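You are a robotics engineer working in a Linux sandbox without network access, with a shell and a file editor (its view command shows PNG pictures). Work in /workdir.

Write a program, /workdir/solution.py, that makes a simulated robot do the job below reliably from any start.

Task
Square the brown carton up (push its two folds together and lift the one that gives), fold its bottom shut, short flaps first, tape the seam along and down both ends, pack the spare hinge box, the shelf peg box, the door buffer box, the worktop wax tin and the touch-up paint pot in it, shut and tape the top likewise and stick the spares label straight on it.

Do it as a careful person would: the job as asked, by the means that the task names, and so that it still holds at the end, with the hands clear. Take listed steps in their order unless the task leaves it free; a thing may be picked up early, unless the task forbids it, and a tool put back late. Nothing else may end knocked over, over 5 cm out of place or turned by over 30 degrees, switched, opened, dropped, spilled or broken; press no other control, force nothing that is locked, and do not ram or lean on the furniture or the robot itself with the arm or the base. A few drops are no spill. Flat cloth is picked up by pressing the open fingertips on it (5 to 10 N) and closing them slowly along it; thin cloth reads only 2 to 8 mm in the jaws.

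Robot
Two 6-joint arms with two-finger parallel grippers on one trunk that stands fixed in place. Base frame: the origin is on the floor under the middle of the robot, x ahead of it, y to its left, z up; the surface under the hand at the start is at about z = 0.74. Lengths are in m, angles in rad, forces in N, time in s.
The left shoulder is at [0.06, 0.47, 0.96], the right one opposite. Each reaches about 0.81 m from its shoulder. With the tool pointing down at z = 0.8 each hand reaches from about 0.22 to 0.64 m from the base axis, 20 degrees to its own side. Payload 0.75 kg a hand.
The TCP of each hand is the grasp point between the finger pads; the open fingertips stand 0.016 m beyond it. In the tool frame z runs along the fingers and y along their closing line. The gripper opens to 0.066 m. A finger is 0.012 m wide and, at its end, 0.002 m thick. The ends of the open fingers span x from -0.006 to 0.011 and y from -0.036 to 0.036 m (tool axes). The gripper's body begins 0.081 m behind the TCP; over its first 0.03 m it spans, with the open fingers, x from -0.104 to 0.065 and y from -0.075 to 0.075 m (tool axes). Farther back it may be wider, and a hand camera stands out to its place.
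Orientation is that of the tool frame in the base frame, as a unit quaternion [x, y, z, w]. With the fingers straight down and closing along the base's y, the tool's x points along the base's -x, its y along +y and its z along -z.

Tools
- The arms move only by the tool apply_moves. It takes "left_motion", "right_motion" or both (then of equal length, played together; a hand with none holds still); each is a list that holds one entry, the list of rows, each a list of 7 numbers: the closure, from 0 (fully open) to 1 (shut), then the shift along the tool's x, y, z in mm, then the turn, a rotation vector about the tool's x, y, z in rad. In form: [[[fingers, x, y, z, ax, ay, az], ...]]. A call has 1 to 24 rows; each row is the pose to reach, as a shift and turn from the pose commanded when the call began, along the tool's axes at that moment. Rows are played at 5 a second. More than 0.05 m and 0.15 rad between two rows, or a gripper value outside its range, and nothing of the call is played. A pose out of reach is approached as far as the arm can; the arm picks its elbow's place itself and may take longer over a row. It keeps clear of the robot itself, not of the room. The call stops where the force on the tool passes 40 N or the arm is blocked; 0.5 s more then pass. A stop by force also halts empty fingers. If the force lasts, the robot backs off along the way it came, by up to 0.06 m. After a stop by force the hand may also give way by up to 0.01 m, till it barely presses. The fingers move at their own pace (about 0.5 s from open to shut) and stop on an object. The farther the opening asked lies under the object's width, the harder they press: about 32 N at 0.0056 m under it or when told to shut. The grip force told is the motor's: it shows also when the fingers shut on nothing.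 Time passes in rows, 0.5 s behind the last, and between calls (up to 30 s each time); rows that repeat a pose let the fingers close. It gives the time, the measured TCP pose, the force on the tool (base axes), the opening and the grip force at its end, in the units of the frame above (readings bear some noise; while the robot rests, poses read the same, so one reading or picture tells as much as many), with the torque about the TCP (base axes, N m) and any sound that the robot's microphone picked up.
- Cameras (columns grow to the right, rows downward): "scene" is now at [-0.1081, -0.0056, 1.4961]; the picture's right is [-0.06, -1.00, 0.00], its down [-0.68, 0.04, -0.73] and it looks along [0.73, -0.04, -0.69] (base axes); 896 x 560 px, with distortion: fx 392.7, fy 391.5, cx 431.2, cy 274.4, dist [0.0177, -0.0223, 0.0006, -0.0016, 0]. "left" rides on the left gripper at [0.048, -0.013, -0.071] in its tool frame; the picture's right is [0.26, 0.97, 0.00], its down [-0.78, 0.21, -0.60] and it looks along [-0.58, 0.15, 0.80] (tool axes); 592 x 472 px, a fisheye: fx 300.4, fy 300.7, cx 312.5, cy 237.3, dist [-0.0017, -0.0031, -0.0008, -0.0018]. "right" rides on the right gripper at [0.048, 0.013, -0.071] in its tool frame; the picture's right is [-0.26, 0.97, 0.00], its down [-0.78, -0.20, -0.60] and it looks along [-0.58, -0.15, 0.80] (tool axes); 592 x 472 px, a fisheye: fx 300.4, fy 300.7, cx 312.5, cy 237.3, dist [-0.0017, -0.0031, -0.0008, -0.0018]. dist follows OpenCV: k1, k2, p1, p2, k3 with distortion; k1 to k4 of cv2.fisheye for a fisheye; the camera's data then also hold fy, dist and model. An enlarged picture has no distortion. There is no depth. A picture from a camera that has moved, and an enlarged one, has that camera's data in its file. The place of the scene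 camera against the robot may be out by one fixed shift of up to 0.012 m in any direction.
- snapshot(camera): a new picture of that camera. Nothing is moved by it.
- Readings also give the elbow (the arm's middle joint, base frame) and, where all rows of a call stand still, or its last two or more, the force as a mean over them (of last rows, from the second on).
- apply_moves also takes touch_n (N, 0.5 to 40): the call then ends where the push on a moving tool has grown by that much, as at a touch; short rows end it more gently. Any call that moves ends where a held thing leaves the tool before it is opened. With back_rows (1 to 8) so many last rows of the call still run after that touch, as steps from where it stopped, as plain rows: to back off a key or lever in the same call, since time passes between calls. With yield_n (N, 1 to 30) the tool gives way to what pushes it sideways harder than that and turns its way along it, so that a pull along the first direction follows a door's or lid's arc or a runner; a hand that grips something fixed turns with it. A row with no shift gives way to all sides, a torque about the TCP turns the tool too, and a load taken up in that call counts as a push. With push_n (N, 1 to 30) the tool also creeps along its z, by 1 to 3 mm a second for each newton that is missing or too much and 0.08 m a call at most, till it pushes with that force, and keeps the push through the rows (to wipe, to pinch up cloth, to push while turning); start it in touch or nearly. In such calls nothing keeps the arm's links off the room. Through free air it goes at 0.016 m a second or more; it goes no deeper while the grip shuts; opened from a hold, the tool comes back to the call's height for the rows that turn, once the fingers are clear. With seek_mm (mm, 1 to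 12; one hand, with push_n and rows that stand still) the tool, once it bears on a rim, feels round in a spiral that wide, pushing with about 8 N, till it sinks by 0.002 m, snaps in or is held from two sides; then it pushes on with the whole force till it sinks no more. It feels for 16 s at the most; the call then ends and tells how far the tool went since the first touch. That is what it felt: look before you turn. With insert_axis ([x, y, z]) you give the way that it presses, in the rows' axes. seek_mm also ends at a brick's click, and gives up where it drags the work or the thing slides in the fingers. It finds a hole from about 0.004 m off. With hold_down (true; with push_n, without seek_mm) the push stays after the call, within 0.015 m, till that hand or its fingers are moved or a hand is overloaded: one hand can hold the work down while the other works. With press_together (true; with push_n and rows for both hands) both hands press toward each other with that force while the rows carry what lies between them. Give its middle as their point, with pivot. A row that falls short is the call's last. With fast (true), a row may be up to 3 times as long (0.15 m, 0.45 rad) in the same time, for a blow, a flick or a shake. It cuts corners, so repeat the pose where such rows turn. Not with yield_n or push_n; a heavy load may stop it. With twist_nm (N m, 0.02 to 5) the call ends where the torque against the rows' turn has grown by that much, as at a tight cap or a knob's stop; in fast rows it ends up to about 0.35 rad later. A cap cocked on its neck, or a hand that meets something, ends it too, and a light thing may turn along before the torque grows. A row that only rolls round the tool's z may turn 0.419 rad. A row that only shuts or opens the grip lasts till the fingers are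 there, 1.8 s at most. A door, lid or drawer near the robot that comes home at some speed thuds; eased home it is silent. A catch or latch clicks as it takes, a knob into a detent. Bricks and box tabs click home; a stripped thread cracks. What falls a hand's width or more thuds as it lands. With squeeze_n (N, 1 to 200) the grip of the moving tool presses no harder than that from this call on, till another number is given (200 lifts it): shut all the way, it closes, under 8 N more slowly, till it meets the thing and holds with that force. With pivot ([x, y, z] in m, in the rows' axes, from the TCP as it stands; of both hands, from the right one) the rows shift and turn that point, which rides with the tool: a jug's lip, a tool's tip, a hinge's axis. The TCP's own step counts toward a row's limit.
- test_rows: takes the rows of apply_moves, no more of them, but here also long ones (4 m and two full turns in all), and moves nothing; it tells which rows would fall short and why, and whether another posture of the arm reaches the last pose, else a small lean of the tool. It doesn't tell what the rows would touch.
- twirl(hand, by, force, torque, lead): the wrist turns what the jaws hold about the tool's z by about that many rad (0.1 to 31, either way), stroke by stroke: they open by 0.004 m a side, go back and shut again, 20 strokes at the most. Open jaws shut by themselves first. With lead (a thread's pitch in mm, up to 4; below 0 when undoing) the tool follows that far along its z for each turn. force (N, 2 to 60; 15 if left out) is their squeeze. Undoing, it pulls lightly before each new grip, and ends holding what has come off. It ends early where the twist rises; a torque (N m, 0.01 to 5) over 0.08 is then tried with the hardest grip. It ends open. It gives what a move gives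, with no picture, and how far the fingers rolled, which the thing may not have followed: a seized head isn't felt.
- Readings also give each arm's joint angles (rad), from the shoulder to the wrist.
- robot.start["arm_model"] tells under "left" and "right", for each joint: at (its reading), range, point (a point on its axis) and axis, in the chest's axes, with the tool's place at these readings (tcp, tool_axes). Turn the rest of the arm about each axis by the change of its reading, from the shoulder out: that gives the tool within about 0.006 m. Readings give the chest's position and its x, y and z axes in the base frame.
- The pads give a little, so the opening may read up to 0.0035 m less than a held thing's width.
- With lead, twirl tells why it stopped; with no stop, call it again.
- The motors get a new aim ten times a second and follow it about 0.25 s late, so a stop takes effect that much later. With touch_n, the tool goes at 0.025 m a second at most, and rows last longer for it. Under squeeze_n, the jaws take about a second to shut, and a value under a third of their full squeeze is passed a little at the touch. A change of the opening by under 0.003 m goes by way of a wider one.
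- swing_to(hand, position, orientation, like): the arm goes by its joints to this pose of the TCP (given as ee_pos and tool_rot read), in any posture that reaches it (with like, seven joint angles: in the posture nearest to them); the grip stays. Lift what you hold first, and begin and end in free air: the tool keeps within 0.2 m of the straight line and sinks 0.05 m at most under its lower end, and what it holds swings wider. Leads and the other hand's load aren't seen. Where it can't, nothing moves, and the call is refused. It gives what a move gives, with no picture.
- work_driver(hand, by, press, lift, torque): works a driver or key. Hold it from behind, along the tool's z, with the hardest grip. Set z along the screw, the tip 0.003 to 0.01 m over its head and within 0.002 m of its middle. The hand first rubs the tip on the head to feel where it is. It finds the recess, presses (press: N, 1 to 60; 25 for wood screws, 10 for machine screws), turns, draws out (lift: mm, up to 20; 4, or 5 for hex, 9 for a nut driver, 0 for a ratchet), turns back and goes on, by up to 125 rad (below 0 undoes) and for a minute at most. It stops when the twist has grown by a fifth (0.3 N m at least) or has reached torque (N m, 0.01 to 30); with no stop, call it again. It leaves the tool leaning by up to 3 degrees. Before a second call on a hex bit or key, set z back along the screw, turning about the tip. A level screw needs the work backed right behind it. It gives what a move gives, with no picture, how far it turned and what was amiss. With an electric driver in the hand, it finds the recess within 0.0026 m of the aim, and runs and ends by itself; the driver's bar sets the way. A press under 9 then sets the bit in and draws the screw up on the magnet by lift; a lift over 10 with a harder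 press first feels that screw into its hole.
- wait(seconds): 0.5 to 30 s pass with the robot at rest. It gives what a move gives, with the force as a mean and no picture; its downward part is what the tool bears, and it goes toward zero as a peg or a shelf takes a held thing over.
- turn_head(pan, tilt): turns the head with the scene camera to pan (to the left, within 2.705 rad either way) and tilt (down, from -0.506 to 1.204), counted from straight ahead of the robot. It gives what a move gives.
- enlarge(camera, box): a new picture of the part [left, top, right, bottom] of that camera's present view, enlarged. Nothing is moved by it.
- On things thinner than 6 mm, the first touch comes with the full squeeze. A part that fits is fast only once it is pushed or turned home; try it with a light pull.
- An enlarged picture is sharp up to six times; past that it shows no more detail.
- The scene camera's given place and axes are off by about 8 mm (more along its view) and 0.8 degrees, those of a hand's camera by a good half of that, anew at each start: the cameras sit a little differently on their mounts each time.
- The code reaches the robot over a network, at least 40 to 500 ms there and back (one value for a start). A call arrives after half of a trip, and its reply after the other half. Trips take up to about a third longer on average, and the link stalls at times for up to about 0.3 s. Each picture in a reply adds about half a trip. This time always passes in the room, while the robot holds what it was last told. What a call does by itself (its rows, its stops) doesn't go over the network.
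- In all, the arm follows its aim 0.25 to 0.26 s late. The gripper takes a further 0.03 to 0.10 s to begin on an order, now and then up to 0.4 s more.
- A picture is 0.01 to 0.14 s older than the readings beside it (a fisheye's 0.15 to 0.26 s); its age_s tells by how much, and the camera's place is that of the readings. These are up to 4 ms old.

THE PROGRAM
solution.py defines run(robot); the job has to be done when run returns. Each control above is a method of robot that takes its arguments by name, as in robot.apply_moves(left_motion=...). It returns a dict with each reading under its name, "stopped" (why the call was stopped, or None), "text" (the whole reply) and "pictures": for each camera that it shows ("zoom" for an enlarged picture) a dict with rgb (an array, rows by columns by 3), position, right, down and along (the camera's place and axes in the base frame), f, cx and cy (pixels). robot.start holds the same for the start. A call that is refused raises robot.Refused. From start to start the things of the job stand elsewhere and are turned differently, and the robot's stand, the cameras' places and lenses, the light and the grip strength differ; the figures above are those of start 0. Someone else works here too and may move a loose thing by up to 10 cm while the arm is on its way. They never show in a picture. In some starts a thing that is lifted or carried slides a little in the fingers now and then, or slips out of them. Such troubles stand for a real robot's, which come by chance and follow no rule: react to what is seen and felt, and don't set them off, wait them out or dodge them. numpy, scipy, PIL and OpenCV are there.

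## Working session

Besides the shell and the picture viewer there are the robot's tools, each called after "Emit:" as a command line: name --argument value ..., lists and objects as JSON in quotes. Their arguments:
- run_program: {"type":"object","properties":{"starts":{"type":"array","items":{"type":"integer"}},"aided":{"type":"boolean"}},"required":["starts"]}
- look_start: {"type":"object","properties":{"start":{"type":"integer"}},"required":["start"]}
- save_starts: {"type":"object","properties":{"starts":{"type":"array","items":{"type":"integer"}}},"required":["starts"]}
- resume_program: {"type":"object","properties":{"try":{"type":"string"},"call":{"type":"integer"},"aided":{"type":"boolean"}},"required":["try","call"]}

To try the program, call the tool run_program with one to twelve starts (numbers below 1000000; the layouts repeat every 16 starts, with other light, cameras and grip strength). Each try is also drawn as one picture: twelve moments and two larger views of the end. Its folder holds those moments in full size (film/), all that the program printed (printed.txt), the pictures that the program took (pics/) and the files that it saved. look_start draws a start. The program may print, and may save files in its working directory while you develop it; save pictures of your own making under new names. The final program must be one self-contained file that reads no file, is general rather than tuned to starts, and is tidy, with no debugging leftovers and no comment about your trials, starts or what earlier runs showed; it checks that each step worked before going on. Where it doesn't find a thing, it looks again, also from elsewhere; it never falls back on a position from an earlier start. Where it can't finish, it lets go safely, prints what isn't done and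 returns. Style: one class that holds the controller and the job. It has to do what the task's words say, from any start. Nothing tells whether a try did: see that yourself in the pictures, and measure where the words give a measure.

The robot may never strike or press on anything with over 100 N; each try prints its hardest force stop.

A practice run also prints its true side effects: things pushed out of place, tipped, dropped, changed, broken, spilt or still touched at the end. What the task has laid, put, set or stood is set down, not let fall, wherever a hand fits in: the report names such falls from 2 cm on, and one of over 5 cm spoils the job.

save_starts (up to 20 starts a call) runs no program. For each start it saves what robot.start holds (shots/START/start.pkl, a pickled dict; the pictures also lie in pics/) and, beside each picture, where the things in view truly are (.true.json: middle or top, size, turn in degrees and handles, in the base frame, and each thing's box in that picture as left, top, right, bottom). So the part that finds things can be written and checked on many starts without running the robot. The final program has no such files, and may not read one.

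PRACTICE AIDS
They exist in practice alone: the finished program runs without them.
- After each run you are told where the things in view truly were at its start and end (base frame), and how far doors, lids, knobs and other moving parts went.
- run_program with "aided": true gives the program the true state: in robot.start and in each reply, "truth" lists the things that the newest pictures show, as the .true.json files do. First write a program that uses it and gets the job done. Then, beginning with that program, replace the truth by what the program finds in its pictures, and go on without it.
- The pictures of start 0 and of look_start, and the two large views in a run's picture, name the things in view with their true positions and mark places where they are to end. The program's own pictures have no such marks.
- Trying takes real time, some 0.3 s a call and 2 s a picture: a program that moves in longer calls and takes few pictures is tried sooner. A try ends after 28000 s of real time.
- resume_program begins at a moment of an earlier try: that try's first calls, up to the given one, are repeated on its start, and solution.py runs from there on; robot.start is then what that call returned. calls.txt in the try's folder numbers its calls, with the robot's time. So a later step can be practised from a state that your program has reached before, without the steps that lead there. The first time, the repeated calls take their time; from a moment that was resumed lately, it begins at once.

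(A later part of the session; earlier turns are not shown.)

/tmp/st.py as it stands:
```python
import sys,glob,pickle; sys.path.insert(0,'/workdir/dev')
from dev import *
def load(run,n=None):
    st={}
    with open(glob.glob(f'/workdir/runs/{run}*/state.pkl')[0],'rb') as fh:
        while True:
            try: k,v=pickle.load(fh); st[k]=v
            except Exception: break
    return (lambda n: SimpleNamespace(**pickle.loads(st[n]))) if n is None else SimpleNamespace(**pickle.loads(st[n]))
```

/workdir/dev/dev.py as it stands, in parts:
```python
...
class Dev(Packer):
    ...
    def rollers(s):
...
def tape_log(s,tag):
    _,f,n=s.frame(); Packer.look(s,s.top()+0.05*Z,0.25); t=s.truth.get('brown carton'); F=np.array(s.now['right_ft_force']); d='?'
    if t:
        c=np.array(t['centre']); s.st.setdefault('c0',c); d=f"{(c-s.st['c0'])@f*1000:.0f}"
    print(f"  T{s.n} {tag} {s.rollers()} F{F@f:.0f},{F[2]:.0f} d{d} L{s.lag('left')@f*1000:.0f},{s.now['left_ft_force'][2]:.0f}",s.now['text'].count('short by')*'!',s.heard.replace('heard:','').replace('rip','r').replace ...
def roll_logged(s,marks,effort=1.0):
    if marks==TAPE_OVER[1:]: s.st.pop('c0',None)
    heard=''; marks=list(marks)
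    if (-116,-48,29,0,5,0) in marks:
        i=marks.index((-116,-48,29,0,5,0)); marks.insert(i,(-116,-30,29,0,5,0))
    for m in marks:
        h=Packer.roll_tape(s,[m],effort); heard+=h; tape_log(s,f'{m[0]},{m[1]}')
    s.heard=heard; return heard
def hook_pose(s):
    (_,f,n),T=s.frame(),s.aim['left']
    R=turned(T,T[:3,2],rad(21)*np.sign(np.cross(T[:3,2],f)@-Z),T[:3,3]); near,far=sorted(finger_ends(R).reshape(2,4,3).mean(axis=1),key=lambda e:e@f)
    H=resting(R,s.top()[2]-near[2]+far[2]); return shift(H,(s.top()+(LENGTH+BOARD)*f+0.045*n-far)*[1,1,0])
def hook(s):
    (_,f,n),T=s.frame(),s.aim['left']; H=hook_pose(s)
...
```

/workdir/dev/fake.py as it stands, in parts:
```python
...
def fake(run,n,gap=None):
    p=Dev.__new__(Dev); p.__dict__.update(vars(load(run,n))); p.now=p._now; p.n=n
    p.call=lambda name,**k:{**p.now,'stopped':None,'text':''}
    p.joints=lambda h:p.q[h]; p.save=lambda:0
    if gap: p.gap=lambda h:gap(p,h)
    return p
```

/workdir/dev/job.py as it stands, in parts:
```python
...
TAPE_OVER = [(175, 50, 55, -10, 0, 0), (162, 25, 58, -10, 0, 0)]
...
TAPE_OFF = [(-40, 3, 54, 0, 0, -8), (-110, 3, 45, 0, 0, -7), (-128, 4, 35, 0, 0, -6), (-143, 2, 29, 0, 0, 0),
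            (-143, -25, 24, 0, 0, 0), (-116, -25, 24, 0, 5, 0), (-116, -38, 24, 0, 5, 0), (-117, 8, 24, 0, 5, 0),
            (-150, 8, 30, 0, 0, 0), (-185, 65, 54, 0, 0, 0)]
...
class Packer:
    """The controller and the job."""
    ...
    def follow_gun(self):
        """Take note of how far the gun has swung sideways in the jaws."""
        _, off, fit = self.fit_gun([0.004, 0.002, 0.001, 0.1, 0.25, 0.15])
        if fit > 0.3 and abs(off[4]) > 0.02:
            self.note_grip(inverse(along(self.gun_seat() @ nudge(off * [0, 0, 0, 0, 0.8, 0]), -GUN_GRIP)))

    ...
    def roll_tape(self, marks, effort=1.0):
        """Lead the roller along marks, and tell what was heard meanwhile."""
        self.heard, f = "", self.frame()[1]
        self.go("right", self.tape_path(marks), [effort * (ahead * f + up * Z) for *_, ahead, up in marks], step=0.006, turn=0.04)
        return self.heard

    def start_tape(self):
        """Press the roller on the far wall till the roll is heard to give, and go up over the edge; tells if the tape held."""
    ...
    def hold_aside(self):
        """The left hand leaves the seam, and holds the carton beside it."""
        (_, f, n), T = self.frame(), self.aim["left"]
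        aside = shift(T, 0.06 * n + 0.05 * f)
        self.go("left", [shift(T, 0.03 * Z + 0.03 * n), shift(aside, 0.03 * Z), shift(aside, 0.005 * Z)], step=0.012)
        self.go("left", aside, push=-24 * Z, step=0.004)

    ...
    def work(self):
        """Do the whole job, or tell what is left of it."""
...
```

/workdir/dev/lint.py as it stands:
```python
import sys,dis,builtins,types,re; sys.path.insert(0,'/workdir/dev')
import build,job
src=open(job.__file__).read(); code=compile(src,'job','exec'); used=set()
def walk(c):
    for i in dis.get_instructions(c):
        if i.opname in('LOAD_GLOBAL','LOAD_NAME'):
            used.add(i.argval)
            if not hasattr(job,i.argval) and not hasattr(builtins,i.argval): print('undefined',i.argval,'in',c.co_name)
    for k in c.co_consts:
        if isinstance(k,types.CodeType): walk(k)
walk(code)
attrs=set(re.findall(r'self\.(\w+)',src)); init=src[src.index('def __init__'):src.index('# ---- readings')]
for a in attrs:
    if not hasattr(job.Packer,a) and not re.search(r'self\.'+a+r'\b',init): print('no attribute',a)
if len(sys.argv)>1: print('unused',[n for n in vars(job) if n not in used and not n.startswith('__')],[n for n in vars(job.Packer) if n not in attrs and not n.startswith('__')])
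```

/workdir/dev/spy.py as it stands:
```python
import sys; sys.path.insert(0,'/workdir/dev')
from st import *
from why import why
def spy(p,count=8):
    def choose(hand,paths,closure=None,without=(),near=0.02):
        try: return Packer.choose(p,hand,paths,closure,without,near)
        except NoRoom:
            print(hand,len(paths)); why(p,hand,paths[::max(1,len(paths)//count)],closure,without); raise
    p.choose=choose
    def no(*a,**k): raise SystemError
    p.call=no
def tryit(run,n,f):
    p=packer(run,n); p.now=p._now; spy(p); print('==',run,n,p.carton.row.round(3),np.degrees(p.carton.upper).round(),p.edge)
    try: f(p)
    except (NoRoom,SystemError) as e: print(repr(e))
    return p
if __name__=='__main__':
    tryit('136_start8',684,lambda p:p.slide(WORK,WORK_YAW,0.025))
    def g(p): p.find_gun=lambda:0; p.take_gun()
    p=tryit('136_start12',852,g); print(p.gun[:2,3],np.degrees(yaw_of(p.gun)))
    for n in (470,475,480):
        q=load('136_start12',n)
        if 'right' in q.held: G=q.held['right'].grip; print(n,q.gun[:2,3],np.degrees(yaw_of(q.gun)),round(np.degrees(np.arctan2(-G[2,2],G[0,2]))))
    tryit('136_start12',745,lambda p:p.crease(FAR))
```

```bash
cd /workdir; cat runs/139_start28/printed.txt | cut -c1-260 | tail -40; cat dev/fake.py /tmp/b.py; cat /tmp/leg.py
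```

```text
[0] hook topple
[155] Drawing back, because the right hand has no room for its work. clear_away:1223 shift_good:1168 pick:1126 way_to:1121 choose:124
[167] Drawing back, because the right hand has no room for its work. clear_away:1223 shift_good:1168 pick:1126 way_to:1121 choose:124
[202] Drawing back, because the right hand has no room for its work. clear_away:1223 shift_good:1168 pick:1126 way_to:1121 choose:124
[214] Drawing back, because the right hand has no room for its work. clear_away:1223 shift_good:1168 pick:1126 way_to:1121 choose:124
[233] Drawing back, because something has slipped out of the jaws. clear_away:1223 shift_good:1176 set_down:1148 travel:834 pass_through:855
[536] Once more, because something has slipped out of the jaws. take_gun:1778 by:751
[548] Once more, because something has slipped out of the jaws. take_gun:1779 see_gun:1788 travel:834 pass_through:855
[630] Drawing back, because the tape does not run along the seam and down both ends. shut_and_tape:2065 tape_seam:1857
[733] Drawing back, because the tape does not run along the seam and down both ends. shut_and_tape:2065 tape_seam:1857
[836] Drawing back, because the tape does not run along the seam and down both ends. shut_and_tape:2065 tape_seam:1857
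[926] Drawing back, because a move fell short: stopped in row 18 (left hand): the arm was blocked; the commanded pose is now the measure shut_and_tape:2065 tape_seam:1852 aside:224 hook:213
[944] Stopped because a move fell short: stopped in row 18 (left hand): the arm was blocked; the commanded pose is now the measured one. shut_and_tape:2065 tape_seam:1852 aside:224 hook:213
1652s real
"""offline: a Dev whose arms are where they are aimed, for finding coding errors"""
import sys; sys.path.insert(0,'/workdir/dev')
from st import *
import dev
def fake(run,n,gap=None):
    p=Dev.__new__(Dev); p.__dict__.update(vars(load(run,n))); p.now=p._now; p.n=n
    p.call=lambda name,**k:{**p.now,'stopped':None,'text':''}
    p.joints=lambda h:p.q[h]; p.save=lambda:0
    if gap: p.gap=lambda h:gap(p,h)
    return p
import sys; sys.path.insert(0,'/workdir/dev')
from fake import *
Packer.look=lambda *a:None; Dev.look=lambda *a:None
job.still_there=lambda *a:True
p=fake('137_start18',705); dev.hook(p); dev.tape_log(p,'x')
Dev.roll_tape=dev.roll_logged; p.roll_tape(TAPE_OFF[-5:-2]); 
try: p.start_tape()
except Trouble as e: print(e)
import re
n=int(re.findall(r'== clear_table\s+\[(\d+)',open('runs/137_start18/log.txt').read())[0])
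for name in ('touch-up paint pot','door buffer box','shelf peg box'):
    p=fake('137_start18',n,lambda p,h:p.goods[name].size[1]-0.001); p.find_good=lambda nm:p.goods[nm]
    dev.topple(p,name)
    g=p.goods[name]; g.size=g.size[[0,2,1]] if not g.round else g.size[[2,0,1]]; g.round=False; g.T=flat([*g.T[:2,3],TABLE+g.size[2]/2],yaw_of(g.T)); g.corners=block(g.size)
    try: p.right_good(name)
    except Trouble as e: print(name,repr(e))
job.print=print
Packer.work=lambda s:0
dev.experiment(p); dev.experiment(p)
import sys; sys.path.insert(0,'/workdir/dev')
from spy import *
import st as S
out=[]
for d in sorted(glob.glob(f'/workdir/runs/{sys.argv[1]}_start*')):
    run=os.path.basename(d); log=open(d+'/log.txt').read()
    g=glob.glob; S.glob.glob=lambda p,_g=g: [d] if p.rstrip('*').endswith(run) else _g(p)
    ns=[int(x) for x in re.findall(r'== tape_seam  \[(\d+)\]',log)]
    if not ns: S.glob.glob=g; continue
    V=views(run); pics=sorted(glob.glob(d+'/pics/*'))
    for n in ns:
        p=packer(run,n); v=fill(V[max(k for k in V if k<=n)]); _,f,nn=p.frame()
        w=p.top()-(LENGTH+BOARD)*f-np.arange(-0.0,0.1,0.0005)[:,None,None]*Z-np.arange(-0.04,0.04,0.0005)[None,:,None]*nn
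        im=sample(v.rgb,project(v,w)).copy(); cv2.putText(im,f"{run.split('start')[1]}{'I' if p.carton.height>0.85 else 'U'}",(2,195),0,0.6,(0,255,255),2)
        for k in (1,2,3,4,5): im[20*k,:8]=255
        out.append(im)
    S.glob.glob=g
out+=[0*out[0]]*(-len(out)%10)
cv2.imwrite('/workdir/tmp/m.png',np.vstack([np.hstack(out[i:i+10]) for i in range(0,len(out),10)])[...,::-1])
```

```bash
cd /workdir; cat src/60_carton.py
```

```text
    # ---- seeing the carton ----

    def frame(self):
        """The carton's middle on the table, and the level directions along and across it."""
        x, y, yaw, _ = self.carton.row
        return np.array([x, y, TABLE]), heading(yaw), heading(yaw + np.pi / 2)

    def faces(self):
        return carton_faces(self.carton.upper, self.carton.lower)

    def solid(self):
        return carton_points(self.faces(), [self.carton.row], self.carton.height)[0]

    def note_carton(self):
        """Enter the carton's body, its contents and its upper flaps among the things to keep clear of."""
        solid, level = self.solid(), flat([0, 0, 0], self.carton.row[2])
        body = put(inverse(level), (solid if self.carton.height is None else solid[np.r_[:8, 16:24]]).reshape(-1, 3))
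        self.things["carton"] = (along(level, (body.min(axis=0) + body.max(axis=0)) / 2), np.ptp(body, axis=0) / 2)
        self.things.update({name: (self.berth(name), GOODS[name][1] / 2) for name in self.packed})
        for name, face in zip(FLAPS, solid[8:16:2]):
            self.things.pop(name, None)
            if self.carton.height is not None:
                run, rise = face[1] - face[0], face[3] - face[0]
                self.things[name] = (tool(face.mean(axis=0), run, rise), np.array([0.002, FLAP / 2, np.linalg.norm(run) / 2]))

    def see_carton(self, shifted=0.012, turned_by=4, sheared=0, bent=(0, 0, 0, 0), least=0.2):
        """Fit the carton and its upper flaps anew, within so much of where they are thought to be; gives the view."""
        points = self.solid().reshape(-1, 3)
        middle = (points.min(axis=0) + points.max(axis=0)) / 2
        view = self.look(middle, 0.25 + shifted)
        spread = [shifted, shifted, rad(turned_by), rad(sheared) + 1e-4]
        row, fit = fit_carton(view, self.faces(), self.carton.row, self.carton.height, spread)
        if self.carton.height is None and row[3] < rad(12):
            row, fit = fit_carton(view, self.faces(), [*row[:3], FLAT], None, [0.012, 0.012, 0.05, 1e-4])
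            row[3] = FLAT
        if any(bent):
            for k in np.flatnonzero(bent):
                bends = self.carton.upper[k] + rad(np.arange(-bent[k], bent[k] + 1, 1.5))
                bends = bends[(bends > rad(-75)) & (bends < rad(110))]
                self.carton.upper[k] = (fit_long_flap if k % 2 else fit_short_flap)(view, self.carton, row, k, bends)
            row, fit = fit_carton(view, self.faces(), row, self.carton.height, np.minimum(spread, [0.008, 0.008, 0.05, 0.07]))
        if fit < least:
            raise Trouble("the carton is not as it should be")
        self.carton.row = row
        self.note_carton()
        return view

    def find_carton(self, bent=(0, 0, 0, 0)):
        """With the hands away, look for the carton where it should be and, if it is not plainly there, all round."""
        self.note_carton()
        self.park()
        carton = self.carton
        loose = max(*carton.upper, *carton.lower) < rad(70) or carton.row[3] < rad(78)
        with suppress(Trouble):
            return self.see_carton(0.03, 10, 12 if loose else 4, bent, least=0.28)
        view = self.look([*carton.row[:2], TABLE + 0.08], 0.42)
        angles = carton.row[3:] if not loose else rad([45, 68, 91, 114] if carton.height else [2, 24, 46, 68])
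        fits = [fit_carton(view, self.faces(), [*carton.row[:3], angle], carton.height, [0.12, 0.12, rad(40), rad(12 if loose else 4)])
                for angle in angles]
        before, carton.row = carton.row, max(fits, key=lambda fit: fit[1])[0]
        try:
            return self.see_carton(0.012, 4, 6, bent)
        except Trouble:
            carton.row = before
            raise

    def find_folded_carton(self):
        """Find the carton after its long flaps have been folded: they lie flat if tape holds them, and else spring up."""
        self.park()
        view = self.look(self.top(), 0.28)
        tape = coloured(view, "tape") & outline(view, self.lid(), 0.04)
        for k in (LEFT, RIGHT):
            self.expect(k, 90 if tape.sum() > (0.055 * pixels_per_metre(view, self.top())) ** 2 else SPRUNG)
        return self.find_carton()

    # ---- moving the carton ----

    def together(self, paths, push):
        """The hands meet the carton at the second poses of their paths, take it along and leave it for the last."""
        if not paths:
            raise Trouble("the carton is out of reach")
        for hand, path in paths.items():
            self.travel(hand, path)
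        self.see_carton(0.006, 2)
        push = {hand: np.broadcast_to(push[hand], (len(path) - 2, 3)) for hand, path in paths.items()}
        self.move({hand: path[1] for hand, path in paths.items()}, step=0.005)
        self.move({hand: path[1:-1] for hand, path in paths.items()}, step=0.012, turn=0.06, push=push)
        self.move({hand: path[-2:] for hand, path in paths.items()}, step=0.01)

    def pinch(self, frames, spins, turns, dips, force):
        """Press the long walls between the hands, and take the point between them through frames, spinning it.

        Open jaws that face their wall keep it from turning; a hand that has to come at a slant presses with shut ones.
        """
        paths, push, moving = {}, {}, ("carton", *FLAPS, *HANDS, *self.packed)
        for hand, side in zip(HANDS, (1, -1)):
            choices, wall = [], side * (WIDTH + BOARD) * Y
            for turn, dip, roll in product(turns, dips, (1, -1)):
                way = heading(side * rad(turn - 90))
                T = tip(wall, way, roll * np.cross(Z, way))
                path = [F @ turned(turned(T, np.cross(Z, way), rad(dip) * np.cos(spin) ** 3, wall), Y, spin, wall)
                        for F, spin in zip(frames, spins)]
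                choices.append([shift(path[0], side * 0.03 * frames[0][:3, 1])] + path + [shift(path[-1], side * 0.03 * frames[-1][:3, 1])])
            try:
                paths[hand], self.closure[hand] = self.choose(hand, choices[:2 * len(dips)], 0, moving, near=0.012), 0.0
            except NoRoom:
                if len(turns) == 1:
                    raise
                paths[hand], self.closure[hand] = self.choose(hand, choices, 1, moving, near=0.012), 1.0
            push[hand] = [-side * force * F[:3, 1] for F in frames]
        self.together(paths, push)

    def slide(self, place, yaw, within=0.012):
        """Slide the standing carton to a place."""
        for _ in range(4):
            z = max(self.carton.height - 0.025, UPRIGHT + 0.005)
            here, goal = flat([*self.carton.row[:2], z], self.carton.row[2]), flat([*place[:2], z], yaw)
            if steps(here, goal, within, 6 * within) == 1:
                return
            self.pinch([between(here, goal, t) for t in np.linspace(0, 1, 5)], np.zeros(5), (0, 25, 45), (25, 35, 45), 5)
            self.carton.row[:3] = *place[:2], yaw
            self.find_carton()
        raise Trouble("the carton does not follow the hands")

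    def turn_over(self):
        """Lift the carton between the hands, turn it end over end and stand it on its taped bottom."""
        middle, yaw = self.frame()[0], self.carton.row[2]
        heights = [INVERTED - 0.028, *[0.935] * 9, UPRIGHT + 0.04, UPRIGHT + 0.027]
        frames, spins = [flat([*middle[:2], z], yaw) for z in heights], np.r_[0, np.linspace(0, np.pi, 9), np.pi, np.pi]
        try:
            self.pinch(frames, spins, (0,), (18, 26), 11)
        except NoRoom:
            self.pinch(frames, -spins, (0,), (18, 26), 11)
        self.carton.height, self.carton.row[3] = UPRIGHT, np.pi - self.carton.row[3]
        self.carton.upper, self.carton.lower = self.carton.lower, self.carton.upper
        self.find_carton((10, 10, 10, 10))

    # ---- squaring it up ----

    def stopping_paths(self, middle, yaw):
        """For a lying carton there, the choices for the hand that stops its left fold."""
        a, b = heading(yaw), heading(yaw + np.pi / 2)
        stops = []
        for turn, dip, roll in product((0, 15, 30), (50, 53), (1, -1)):
            way = heading(yaw + rad(turn))
            T = resting(tip(middle - 0.14 * a - 0.035 * b, dipped(way, dip), roll * way), TABLE, 0)
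            stops.append([shift(T, 0.04 * Z), T, shift(T, 0.016 * a)])
        return stops

    def pressing_paths(self, middle, yaw, angle):
        """The choices for the hand that pushes the right fold toward the left one and lifts it.

        A flat fold gives only if it is pushed between its two layers. Later the fingers steepen, to keep the tube from tipping.
        """
        a, b = heading(yaw), heading(yaw + np.pi / 2)
        turns, under = np.linspace(angle, rad(96), 12), 0.002 if angle == FLAT else 0.012
        folds = [middle + (LENGTH + 0.173 * np.cos(t)) * a - 0.035 * b + (BOARD + 0.166 * np.sin(t) - under) * Z for t in turns]
        arcs = [[resting(tip(fold, dipped(way, np.interp(t, rad([20, 65]), [dip, 78])), roll * way), fold[2], 0) for fold, t in zip(folds, turns)]
                for way, dip, roll in product((-a, -heading(yaw - rad(20))), (58, 66), (1, -1))]
        return [[shift(arc[0], 0.016 * a + 0.04 * Z), shift(arc[0], 0.016 * a - 0.008 * Z)] + arc for arc in arcs]

    def raising_paths(self, middle, yaw, angle):
        """The choices for taking the lying tube by a short flap and standing it on end; hung by the left one, it opens further."""
        a, b = heading(yaw), heading(yaw + np.pi / 2)
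        wall = np.array([np.cos(angle), 0, np.sin(angle)])
        lying = pose(middle + BOARD * Z, np.column_stack([a, b, Z]))
        f, n = heading(WORK_YAW), heading(WORK_YAW + np.pi / 2)
        standing = pose(WORK + WIDTH * n + (INVERTED - TABLE) * Z, np.column_stack([-f, -Z, -n]))
        lying, standing = along(lying, WIDTH * wall), along(standing, WIDTH * wall)
        roof, balls = (pose(WIDTH * wall), np.array([LENGTH, INVERTED - TABLE, BOARD / 2])), hand_balls(0.55)
        grips = [(-1, up, slant) for slant, up in product((42, 50, 58), (0.05, 0.035, 0.02))]
        grips += [(1, up, slant) for slant, up in product((42, 50), (0, -0.012, -0.025))]
        paths = []
        for (side, up, slant), roll, swing in product(grips, (-1, 1), (0.4, 0, -0.4)):
            fingers = np.cos(rad(slant)) * Y - np.sin(rad(slant)) * wall
            grip = tool([side * (LENGTH + BOARD / 2), -0.115, 0] + up * wall, fingers, roll * np.cross(Y, wall))
            clear = shift(grip, 0.03 * wall - 0.04 * Y)
            if all((box_distance(*roof, put(between(grip, clear, t), balls[:, :3])) > balls[:, 3]).all() for t in (0, 0.3, 0.6)):
                way, end = [lying, shift(lying, 0.03 * Z)], turned(standing, Z, rad(12) * (side < 0), WORK + WIDTH * n + LENGTH * f)
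                for t, z in zip(np.linspace(0, 1, 7)[1:], (0.9, 0.92, 0.925, 0.925, 0.92, 0.895)):
                    T = between(lying, end, t)
                    way.append(shift(turned(T, Z, swing * np.sin(np.pi * t), T[:3, 3]), (z - T[2, 3]) * Z))
                paths.append([lying @ clear] + [T @ grip for T in way + [end]] + [end @ clear])
        return paths

    def rate_site(self, middle, yaw):
        """How well the flat carton could be squared up there."""
        sheet = put(flat(middle, yaw), np.mgrid[-0.12:0.291:0.041, -0.135:0.136:0.045, 0.01:1].reshape(3, -1).T)
        if min(box_distance(*box, sheet).min() for name, box in self.things.items() if name != "carton") < 0.008:
            return -1.0
        if sheet[:, 0].min() < self.edge:
            return -1.0
        worst = 1.0
        for hand, closure, paths in (("left", 1, self.stopping_paths(middle, yaw)), ("right", 1, self.pressing_paths(middle, yaw, FLAT)),
                                     ("right", 0.55, self.raising_paths(middle, yaw, rad(39)))):
            best = -1.0
            for path in paths:
                best = max(best, self.rate(hand, path, closure, ("carton", *HANDS), 0.012))
                if best >= worst:
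                    break
            worst = min(worst, best)
            if worst < 0.3:
                break
        return worst

    def best_site(self):
        """The best place for squaring the carton up, and its rating; sites straight before the robot come first."""
        sites = product(np.arange(0.39, 0.53, 0.01), np.arange(-0.21, -0.03, 0.02), (-99, -92, -85, -78, -71))
        best, most = None, 0.3
        for x, y, yaw in sorted(sites, key=lambda site: np.linalg.norm(np.subtract(site, (0.46, -0.13, -81)) / (1, 1.5, 400))):
            score = self.rate_site(np.array([x, y, TABLE]), rad(yaw))
            if score > most + 0.02:
                best, most = flat([x, y, TABLE], rad(yaw)), score
            if most > 0.92:
                break
        if best is None:
            raise Trouble("there is no room to open the carton")
        return best, most

    def lay_ready(self):
        """Slide the flat carton to where both hands can work on it."""
        goal, score = self.best_site()
        for count in range(5):
            here = flat(self.frame()[0], self.carton.row[2])
            if self.rate_site(here[:3, 3], yaw_of(here)) > score * (0.9 - 0.12 * count):
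                return
            paths = {}
            for hand, x, z, side in (("left", -0.09, 0.0085, 1), ("right", 0.125, 0.013, -1)):
                touches = [resting(tip([x, 0, 0], dipped(heading(way), dip), roll * heading(way + np.pi / 2)), z, 0)
                           for dip, way, roll in product((75, 60, 45, 35), rad([60 - 35 * side, 90 - 35 * side]), (1, -1))]
                with suppress(Trouble):
                    paths[hand] = self.choose(hand, [[shift(here @ T, 0.04 * Z), here @ T, goal @ T, shift(goal @ T, 0.04 * Z)]
                                                     for T in touches], 1, ("carton", *HANDS), near=0.012)
            self.closure.update(left=1.0, right=1.0)
            self.together(paths, {hand: -7 * Z for hand in paths})
            self.carton.row[:3] = *goal[:2, 3], yaw_of(goal)
            self.find_carton()

    def push_folds(self):
        """Push the two folds together and lift the right one, till the tube is square."""
        (middle, a, _), (yaw, angle), paths = self.frame(), self.carton.row[2:], {}
        for hand, choices in (("left", self.stopping_paths(middle, yaw)), ("right", self.pressing_paths(middle, yaw, angle))):
            paths[hand] = self.choose(hand, choices, 1, ("carton", *HANDS), near=0.012)
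            self.closure[hand] = 1.0
            self.travel(hand, paths[hand])
        self.see_carton(0.006, 2, 3)
        for hand in HANDS if angle == FLAT else ["left"]:
            T = resting(paths[hand][1], TABLE, 0)
            self.touch_table(hand, T)
            paths[hand] = [shift(P, np.clip(self.at(hand)[2, 3] - T[2, 3], -0.006, 0.004) * Z) for P in paths[hand]]
        paths["right"][1] = shift(paths["right"][1], 0.008 * Z)
        self.move({hand: [path[1], between(*path[1:3], 0.5)] for hand, path in paths.items()}, step=0.004, push={"left": -2 * Z})
        stop, arc = paths["left"][2], [shift(T, -self.lag("right")[2] * Z) for T in paths["right"][2:]]
        self.move({"left": stop, "right": arc[0]}, step=0.004, push={"left": -2 * Z})
        if angle == FLAT:
            self.move({"left": stop, "right": arc[0]}, push={"left": 9 * a - 9 * Z, "right": -9 * a})
            stop, arc = shift(stop, self.lag("left") @ a * a), [shift(T, self.lag("right") @ a * a) for T in arc]
        softness = max(GIVE @ (levers(hand, self.q[hand], put(self.aim[hand], TIP * Z)) @ a) ** 2 for hand in HANDS)
        forces = np.interp(np.linspace(angle, rad(96), 12), rad([20, 33, 48, 65]), [min(23, FARTHEST_LEAD / softness), 18, 11, 6])
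        for part, step in ((slice(1, 4), 0.003), (slice(4, 12), 0.006)):
            self.move({"left": ([stop] * 12)[part], "right": arc[part]}, step=step,
                      push={"left": np.outer(forces[part], a) - 9 * Z, "right": np.outer(forces[part], -a)})
        self.move({"left": [stop] * 3, "right": arc[-3:-8:-2]}, step=0.01, push={"left": -3 * Z})
        self.move({"left": paths["left"][1::-1], "right": [shift(arc[-7], 0.045 * a), shift(arc[-7], 0.06 * a + 0.04 * Z)]}, step=0.01)
        self.carton.row[3] = rad(42)
        self.find_carton()
        if self.carton.row[3] < rad(32):
            raise Trouble("the carton has not opened far enough")

    def stand_up(self):
        """Take the tube by a flap and stand it on its top."""
        angle = self.carton.row[3] + rad(6)
        path = self.choose("right", self.raising_paths(self.frame()[0], *self.carton.row[2:]), 0.55, ("carton",), near=0.012)
        self.closure["right"] = 0.55
        self.travel("right", path)
        self.see_carton(0.006, 2, 3)
        self.go("right", path[1], step=0.01)
        self.grip(1, "right")
        self.see_carton(0.006, 2, 5)
        if self.gap("right") < 0.0008:
            raise Trouble("the flap is not in the jaws")
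        self.go("right", path[2:-2], step=0.02, turn=0.07)
        self.go("right", path[-2], step=0.005)
        wanted = WORK + WIDTH * (heading(WORK_YAW + np.pi / 2) - heading(WORK_YAW + angle))
        self.carton.row, self.carton.height = np.array([*wanted[:2], WORK_YAW, angle]), INVERTED
        self.grip(0.55, "right")
        self.go("right", path[-1], step=0.012)
        self.find_carton()
```

```bash
cd /workdir; cat src/70_flaps.py
```

```text
    # ---- the flaps ----

    def hinge(self, k):
        """The middle of an upper flap's hinge, the way along it and the level way into the carton."""
        middle, f, n = self.frame()
        e, way = heading(self.carton.row[2] + self.carton.row[3]), 1 if k < 2 else -1
        root = middle + way * (WIDTH * e if k % 2 else LENGTH * f) + (self.carton.height + HINGE[k % 2] - TABLE) * Z
        return (root, f, -way * n) if k % 2 else (root, e, -way * np.cross(e, Z))

    def on_flap(self, k, run, bend, r, off=0.0):
        """A point off a flap's outer face, run along its hinge and r from it, at a bend in degrees."""
        root, way, inward = self.hinge(k)
        return root + run * way + r * dipped(inward, bend - 90) - (off + BOARD) * dipped(inward, bend)

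    def bend(self, k):
        return np.degrees(self.carton.upper[k])

    def expect(self, k, bend):
        self.carton.upper[k] = rad(bend)
        self.note_carton()

    def hold_carton(self, k=LEFT):
        """The left hand keeps the carton in place: it bears on the edge of a flap, or grips the left one if that is spread."""
        spread = self.bend(LEFT) < -20
        k = LEFT if spread else k
        _, _, inward = self.hinge(k)
        if spread:
            holds = [tool(self.on_flap(k, 0, bend, FLAP - 0.016, -BOARD / 2), dipped(inward, 90 + bend), roll * inward)
                     for bend, roll in product((self.bend(k) - 8, self.bend(k) - 16), (1, -1))]
            paths = [[along(T, [0, 0, -0.055]), T] for T in holds]
        else:
            run, turns = (0.05, [0]) if k == LEFT else (0.025, [25, 35, 45, 55])
            edge = self.on_flap(k, run, self.bend(k), FLAP, -BOARD / 2)
            holds = [turned(tool(edge + 0.004 * inward + 0.01 * Z, dipped(inward, dip), roll * np.cross(Z, inward)), Z, rad(turn), edge)
                     for turn, (dip, roll) in product(turns, ((11, 1), (19, -1)))]
            paths = [[shift(T, 0.04 * Z), T] for T in holds]
        self.closure["left"] = 0.0 if k == LEFT else 1.0
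        path = self.choose("left", paths, None, (FLAPS[k], "right"), near=0.01)
        self.travel("left", path)
        self.see_carton(0.006, 2)
        self.go("left", path[1], step=0.008)
        if spread:
            self.grip(1, "left")
            if self.gap("left") < 0.0008:
                raise Trouble("the flap is not in the jaws")
        else:
            self.bear("left", -10 * Z, 0.012)
        return path[0]

    def let_carton_go(self, clear):
        if self.bend(LEFT) < -20:
            self.grip(0, "left")
        self.go("left", clear, step=0.01)
        self.park()

    def square(self):
        """Push the near wall round, well past the right angle, till the tube stays square."""
        for _ in range(3):
            if self.carton.row[3] > rad(79):
                return
            clear = self.hold_carton()
            (root, e, _), (_, f, n), yaw = self.hinge(NEAR), self.frame(), self.carton.row[2]
            corner = root + WIDTH * e - 0.015 * Z
            points = [corner - 0.13 * heading(yaw + t) - BOARD * heading(yaw + t - np.pi / 2)
                      for t in np.linspace(self.carton.row[3], rad(136), 7)]
            paths = [[tip(point, dipped(f, dip), roll * n) for point in [points[0] - 0.03 * f] + points]
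                     for dip, roll in product((45, 55, 35), (1, -1))]
            path = self.choose("right", paths, 1, ("carton", *FLAPS))
            self.closure["right"] = 1.0
            self.travel("right", path)
            self.go("right", path[1:], step=0.01)
            self.go("right", path[-2::-1], step=0.02)
            self.carton.row[:2] += WIDTH * (e - heading(yaw + rad(82)))[:2]
            self.carton.row[3] = rad(82)
            self.note_carton()
            self.park("right")
            self.let_carton_go(clear)
            self.find_carton()
        if self.carton.row[3] < rad(75):
            raise Trouble("the carton is not square")

    def crease(self, k):
        """With the jaws astride a short wall, press its flap far down into the carton, so that it stays shut."""
        (root, e, inward), (_, f, n) = self.hinge(k), self.frame()
        if k == NEAR:
            turns = np.linspace(min(self.carton.upper[k], rad(70)), rad(75), 7)
            arc = (0.066j - np.r_[0.04, np.full(7, 0.008)]) * np.exp(-1j * np.r_[turns[0], turns])
            fingers, margin, way_in = 0.55 * n - Z, 0.004, [*zip(arc.real, arc.imag), (0.055, 0.008), (0.055, -0.031)]
        else:
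            fingers, margin, way_in = 0.45 * f + 0.55 * n - Z, 0.013, [(0.034, 0.1), (0.036, 0.05), (0.042, 0), (0.042, -0.031)]

        def place(x, z, gap, roll):
            """The tool with its inner fingertip x inward of the hinge and z above it."""
            return tip(root + 0.04 * e + x * inward + z * Z, fingers, roll * inward, -roll * gap / 2)

        paths = [[place(x, z, JAW, roll) for x, z in way_in] for roll in (1, -1)]
        path = self.choose("right", paths, 0, ("carton", FLAPS[k]), near=0.01)
        self.closure["right"] = 0.0
        self.travel("right", path)
        self.go("right", path[1:], step=0.009, push=[0 * Z] * (len(path) - 2) + [-7 * Z])
        nearest = 0.019 if self.bend(k) < 65 else 0.012
        for x in np.arange(nearest, way_in[-1][0] - 0.003, 0.01)[::-1]:
            self.regrip("right", x + margin, place(x, -0.031, x + margin, 1 if path is paths[0] else -1), -10 * Z)
        self.regrip("right", JAW, path[-1])
        self.by("right", 0.125 * Z, step=0.015)
        self.expect(k, 87)

    def dragging_path(self, k, sense, bends, dips, way, roll):
        """The fingers lie over a flap's edge and draw it toward them: inward if sense is 1, outward if it is -1."""
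        path = []
        for bend in bends:
            dip = np.interp(abs(bend), *dips)
            off = (sense - 1) * BOARD / 2
            if dip + sense * bend < 90:
                point = self.on_flap(k, 0, bend, FLAP - 0.004, -BOARD / 2) + 0.025 * dipped(way, dip) + 0.013 * dipped(way, dip - 90)
            else:
                point = self.on_flap(k, 0, bend, 0.06, off + sense * 0.002)
            path.append(tip(point, dipped(way, dip), roll * np.cross(Z, way)))
        return [shift(path[0], 0.04 * Z)] + path

    def drag_far_flap(self):
        clear, (_, f, _) = self.hold_carton(), self.frame()
        paths = [self.dragging_path(FAR, 1, np.linspace(self.bend(FAR), 100, 11), ([0, 20, 70], [low, low + 2, high]), f, roll)
                 for high, low, roll in product((88, 80), (45, 38, 30), (1, -1))]
        path = self.choose("right", paths, 1, ("carton", FLAPS[FAR], FLAPS[NEAR]), near=0.01)
        self.closure["right"] = 1.0
        self.travel("right", path)
        self.go("right", path[1:], step=0.01)
        self.go("right", path[-2:-7:-1], step=0.015)
        self.back_off("right")
        self.expect(FAR, 45)
        self.let_carton_go(clear)

    def shut_short_flaps(self):
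        """Fold the near flap and the far flap in, and crease them till they stay shut."""
        for k in (NEAR, FAR, NEAR):
            for _ in range(4):
                if self.bend(k) > 84.5:
                    break
                if k == FAR and self.bend(k) < 25:
                    self.drag_far_flap()
                elif k == NEAR and self.bend(k) < 45:
                    clear = self.hold_carton(FAR)
                    self.crease(k)
                    self.let_carton_go(clear)
                else:
                    self.crease(k)
                self.find_carton(np.where(np.arange(4) == k, 45, 10))
            if self.bend(k) <= 79:
                raise Trouble("a short flap stands too high")

    def top(self):
        """The middle of the shut carton's top."""
        return np.array([*self.carton.row[:2], self.carton.height + HINGE[1] + BOARD])

    def lid(self):
        return put(flat(self.top(), self.carton.row[2]), block([2 * LENGTH, 2 * WIDTH, 0]))

    def shut_long_flaps(self):
        """Fold both long flaps in together, and leave the left fingertips across the seam to hold them."""
        (_, f, n), paths, taped = self.frame(), {}, self.bend(LEFT) > 85
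        for hand, k, way, dips, closure in (("left", LEFT, -n, (26, 33, 33), 0), ("right", RIGHT, unit(n + 0.6 * f), (30, 45, 55), 1)):
            marks = [(self.bend(k), 0.035)] + [(t, 0.004) for t in [*np.linspace(self.bend(k), 0, 3), *range(15, 91, 15)]]
            choices = [[tip(self.on_flap(k, -0.05, t, 0.062, off), dipped(way, np.interp(t, (-45, 0, 90), dips)), roll * np.cross(Z, way))
                        for t, off in marks] for roll in (1, -1)]
            paths[hand] = self.choose(hand, choices, closure, ("carton", *FLAPS, *HANDS))
            self.closure[hand] = float(closure)
            self.travel(hand, paths[hand])
        self.see_carton(0.006, 2)
        push = {hand: [(t > 0) * (3 + t / 20) * dipped(inward, t) for t in (0, 0, 0, 15, 30, 45, 60, 75)]
                for hand, inward in zip(HANDS, (-n, n))}
        self.move({hand: path[1:7] for hand, path in paths.items()}, step=0.008, push={hand: push[hand][:6] for hand in HANDS})
        if (self.lag("left") - self.lag("right")) @ n > 0.032:
            self.move({hand: path[0] for hand, path in paths.items()}, step=0.01)
            self.expect(NEAR, 75)
            self.expect(FAR, 75)
            raise Trouble("the short flaps are in the way")
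        self.move({hand: path[7:9] for hand, path in paths.items()}, step=0.008, push={hand: push[hand][6:] for hand in HANDS})
        self.go("right", resting(paths["right"][-1], self.top()[2] - 0.002, 0), step=0.004, push=-8 * Z)
        self.go("left", resting(paths["left"][-1], self.top()[2] + 0.002), step=0.004, push=-4 * Z)
        self.carton.upper[:] = np.pi / 2
        before = self.top()
        self.see_carton(0.02, 6, 4)
        over = resting(shift(paths["left"][-1], self.top() - before - 0.033 * n), self.top()[2])
        self.go("left", shift(over, 0.002 * Z), step=0.005, push=-4 * Z)
        self.go("left", over, push=-16 * Z)
        self.by("right", 0.03 * Z + 0.03 * dipped(unit(-n - 0.6 * f), -55), step=0.01)
        self.park("right")
        self.see_carton(0.008, 3, 3, (0, 0, 0, 0 if taped else 40))
        if self.bend(RIGHT) < 78:
            raise Trouble("the long flaps have not stayed down")
        self.expect(RIGHT, 90)

    def spread_long_flaps(self):
        """Bend both long flaps outward together, to make room for a hand."""
        if max(self.bend(LEFT), self.bend(RIGHT)) < -26:
            return
        _, f, n = self.frame()
        paths = {}
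        for hand, k, ways in (("left", LEFT, [-n]), ("right", RIGHT, [unit(n + 0.3 * f), n])):
            choices = [self.dragging_path(k, -1, np.linspace(self.bend(k), -95, 11), ([0, 80], [dip, dip + 18]), way, roll)
                       for way, dip, roll in product(ways, (40, 33), (1, -1))]
            paths[hand] = self.choose(hand, choices, 1, (FLAPS[k], *HANDS), near=0.01)
            self.closure[hand] = 1.0
            self.travel(hand, paths[hand])
        self.see_carton(0.006, 2)
        self.move({hand: path[1:] for hand, path in paths.items()}, step=0.008)
        self.move({hand: path[-2:4:-1] + [shift(path[5], 0.06 * Z)] for hand, path in paths.items()}, step=0.012)
        self.expect(LEFT, -38)
        self.expect(RIGHT, -38)
        self.find_carton((10, 35, 10, 35))
        if max(self.bend(LEFT), self.bend(RIGHT)) > -26:
            raise Trouble("the long flaps have not stayed out")
```

```bash
cd /workdir; python3 - <<'E'
import re
s=open('dev/dev.py').read()
i=s.index('def roll_logged'); 
s=s[:i]+'''def roll_logged(s,marks,effort=1.0):
    if marks==TAPE_OVER[1:]: s.st.pop('c0',None)
    heard=''
    for part in ([[m] for m in marks] if Dev.apart else [marks]):
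        h=Packer.roll_tape(s,part,effort); heard+=h; tape_log(s,f'{part[-1][0]},{part[-1][1]}')
    s.heard=heard; return heard
def experiment(s):
    Dev.apart=int(np.random.default_rng().integers(2)); job.print('apart' if Dev.apart else 'whole')
    def aside(s): Packer.hold_aside(s); tape_log(s,'aside')
    def follow(s): a=s.rollers(); h=s.heard; Packer.follow_gun(s); s.heard=h; print('  follow',s.n,a,'->',s.rollers())
    Dev.hold_aside=aside; Dev.roll_tape=roll_logged; Dev.follow_gun=follow
    Packer.work(s)
'''
open('dev/dev.py','w').write(s)
E
cat > /tmp/b.py <<'E'
import sys; sys.path.insert(0,'/workdir/dev')
from fake import *
import spy
Packer.look=lambda *a:None; Dev.look=lambda *a:None
job.still_there=lambda *a:True
Packer.work=lambda s:0
Packer.fit_gun=lambda s,sp:(None,np.array([0,0,0,0,0.05,0]),0.5)
for k in range(3):
    p=fake('137_start18',705); dev.experiment(p)
    p.call=lambda name,**k:(setattr(p,'heard',p.heard+'heard: rip'),{**p.now,'stopped':None,'text':''})[1]
    print(p.start_tape()); p.hold_aside(); p.roll_tape(TAPE_OFF)
E
OMP_NUM_THREADS=1 python3 /tmp/b.py 2>&1 | cut -c1-150 | tail -42; python3 dev/lint.py
```

```text
Traceback (most recent call last):
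  File "/tmp/b.py", line 9, in <module>
    p=fake('137_start18',705); dev.experiment(p)
                               ~~~~~~~~~~~~~~^^^
  File "/workdir/dev/dev.py", line 206, in experiment
    Dev.apart=int(np.random.default_rng().integers(2)); job.print('apart' if Dev.apart else 'whole')
                                                        ^^^^^^^^^
AttributeError: module 'job' has no attribute 'print'
```

```bash
cd /workdir; sed -i 's/^Packer.work=lambda s:0/Packer.work=lambda s:0; job.print=print/' /tmp/b.py; OMP_NUM_THREADS=1 python3 /tmp/b.py 2>&1 | cut -c1-150 | tail -32; python3 dev/lint.py; cat dev/build.py; sed -n 1,40p src/10_geom.py
```

```text
whole
  T705 162,25 est[162,0,25]p58w-10,0 true[92,-13,136]p52w-18,-11 g21.5 F3,-3 d0 L0,14  r
  follow 705 est[162,0,25]p58w-10,0 true[92,-13,136]p52w-18,-11 g21.5 -> est[164,9,25]p58w-9,-2 true[92,-13,136]p52w-18,-11 g21.5
  T705 123,-31 est[123,0,-31]p66w-9,0 true[92,-13,136]p52w-18,-11 g21.5 F3,-3 d0 L0,14  r
  T705 114,22 est[114,0,22]p56w0,0 true[92,-13,136]p52w-18,-11 g21.5 F3,-3 d0 L0,14  r
  follow 705 est[114,0,22]p56w0,0 true[92,-13,136]p52w-18,-11 g21.5 -> est[114,9,22]p56w1,-2 true[92,-13,136]p52w-18,-11 g21.5
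  T705 35,4 est[35,0,4]p62w0,0 true[92,-13,136]p52w-18,-11 g21.5 F3,-3 d0 L0,14  r
True
  T705 aside est[35,0,4]p62w0,0 true[92,-13,136]p52w-18,-11 g21.5 F3,-3 d0 L0,14  rrr
  T705 -185,65 est[-185,0,65]p54w-0,0 true[92,-13,136]p52w-18,-11 g21.5 F3,-3 d0 L0,14  rrrrr
whole
  T705 162,25 est[162,0,25]p58w-10,0 true[92,-13,136]p52w-18,-11 g21.5 F3,-3 d0 L0,14  r
  follow 705 est[162,0,25]p58w-10,0 true[92,-13,136]p52w-18,-11 g21.5 -> est[164,9,25]p58w-9,-2 true[92,-13,136]p52w-18,-11 g21.5
  T705 123,-31 est[123,0,-31]p66w-9,0 true[92,-13,136]p52w-18,-11 g21.5 F3,-3 d0 L0,14  r
  T705 114,22 est[114,0,22]p56w0,0 true[92,-13,136]p52w-18,-11 g21.5 F3,-3 d0 L0,14  r
  follow 705 est[114,0,22]p56w0,0 true[92,-13,136]p52w-18,-11 g21.5 -> est[114,9,22]p56w1,-2 true[92,-13,136]p52w-18,-11 g21.5
  T705 35,4 est[35,0,4]p62w0,0 true[92,-13,136]p52w-18,-11 g21.5 F3,-3 d0 L0,14  r
True
  T705 aside est[35,0,4]p62w0,0 true[92,-13,136]p52w-18,-11 g21.5 F3,-3 d0 L0,14  rrr
  T705 -185,65 est[-185,0,65]p54w-0,0 true[92,-13,136]p52w-18,-11 g21.5 F3,-3 d0 L0,14  rrrrr
whole
  T705 162,25 est[162,0,25]p58w-10,0 true[92,-13,136]p52w-18,-11 g21.5 F3,-3 d0 L0,14  r
  follow 705 est[162,0,25]p58w-10,0 true[92,-13,136]p52w-18,-11 g21.5 -> est[164,9,25]p58w-9,-2 true[92,-13,136]p52w-18,-11 g21.5
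  T705 123,-31 est[123,0,-31]p66w-9,0 true[92,-13,136]p52w-18,-11 g21.5 F3,-3 d0 L0,14  r
  T705 114,22 est[114,0,22]p56w0,0 true[92,-13,136]p52w-18,-11 g21.5 F3,-3 d0 L0,14  r
  follow 705 est[114,0,22]p56w0,0 true[92,-13,136]p52w-18,-11 g21.5 -> est[114,9,22]p56w1,-2 true[92,-13,136]p52w-18,-11 g21.5
  T705 35,4 est[35,0,4]p62w0,0 true[92,-13,136]p52w-18,-11 g21.5 F3,-3 d0 L0,14  r
True
  T705 aside est[35,0,4]p62w0,0 true[92,-13,136]p52w-18,-11 g21.5 F3,-3 d0 L0,14  rrr
  T705 -185,65 est[-185,0,65]p54w-0,0 true[92,-13,136]p52w-18,-11 g21.5 F3,-3 d0 L0,14  rrrrr
"""joins src/*.py into dev/job.py"""
import glob
s=''.join(open(f).read() for f in sorted(glob.glob('/workdir/src/*.py')))
open('/workdir/dev/job.py','w').write(s.rstrip()+'\n')

class Trouble(Exception):
    """A step did not work."""


class NoRoom(Trouble):
    """No way was found to do a step; nothing has moved."""


class Slip(Trouble):
    """What a hand held has left it."""


# ---- poses (4 x 4 matrices) ----

def unit(v):
    return np.asarray(v, float) / np.linalg.norm(v)


def heading(yaw):
    return np.array([np.cos(yaw), np.sin(yaw), 0.0])


def wrap(angle, period=2 * np.pi):
    return (angle + period / 2) % period - period / 2


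def pose(place, axes=np.eye(3)):
    T = np.eye(4)
    T[:3, :3], T[:3, 3] = axes, place
    return T


def flat(place, yaw):
    return pose(place, Rotation.from_rotvec(yaw * Z).as_matrix())


def yaw_of(T):
    return np.arctan2(T[1, 0], T[0, 0])
```

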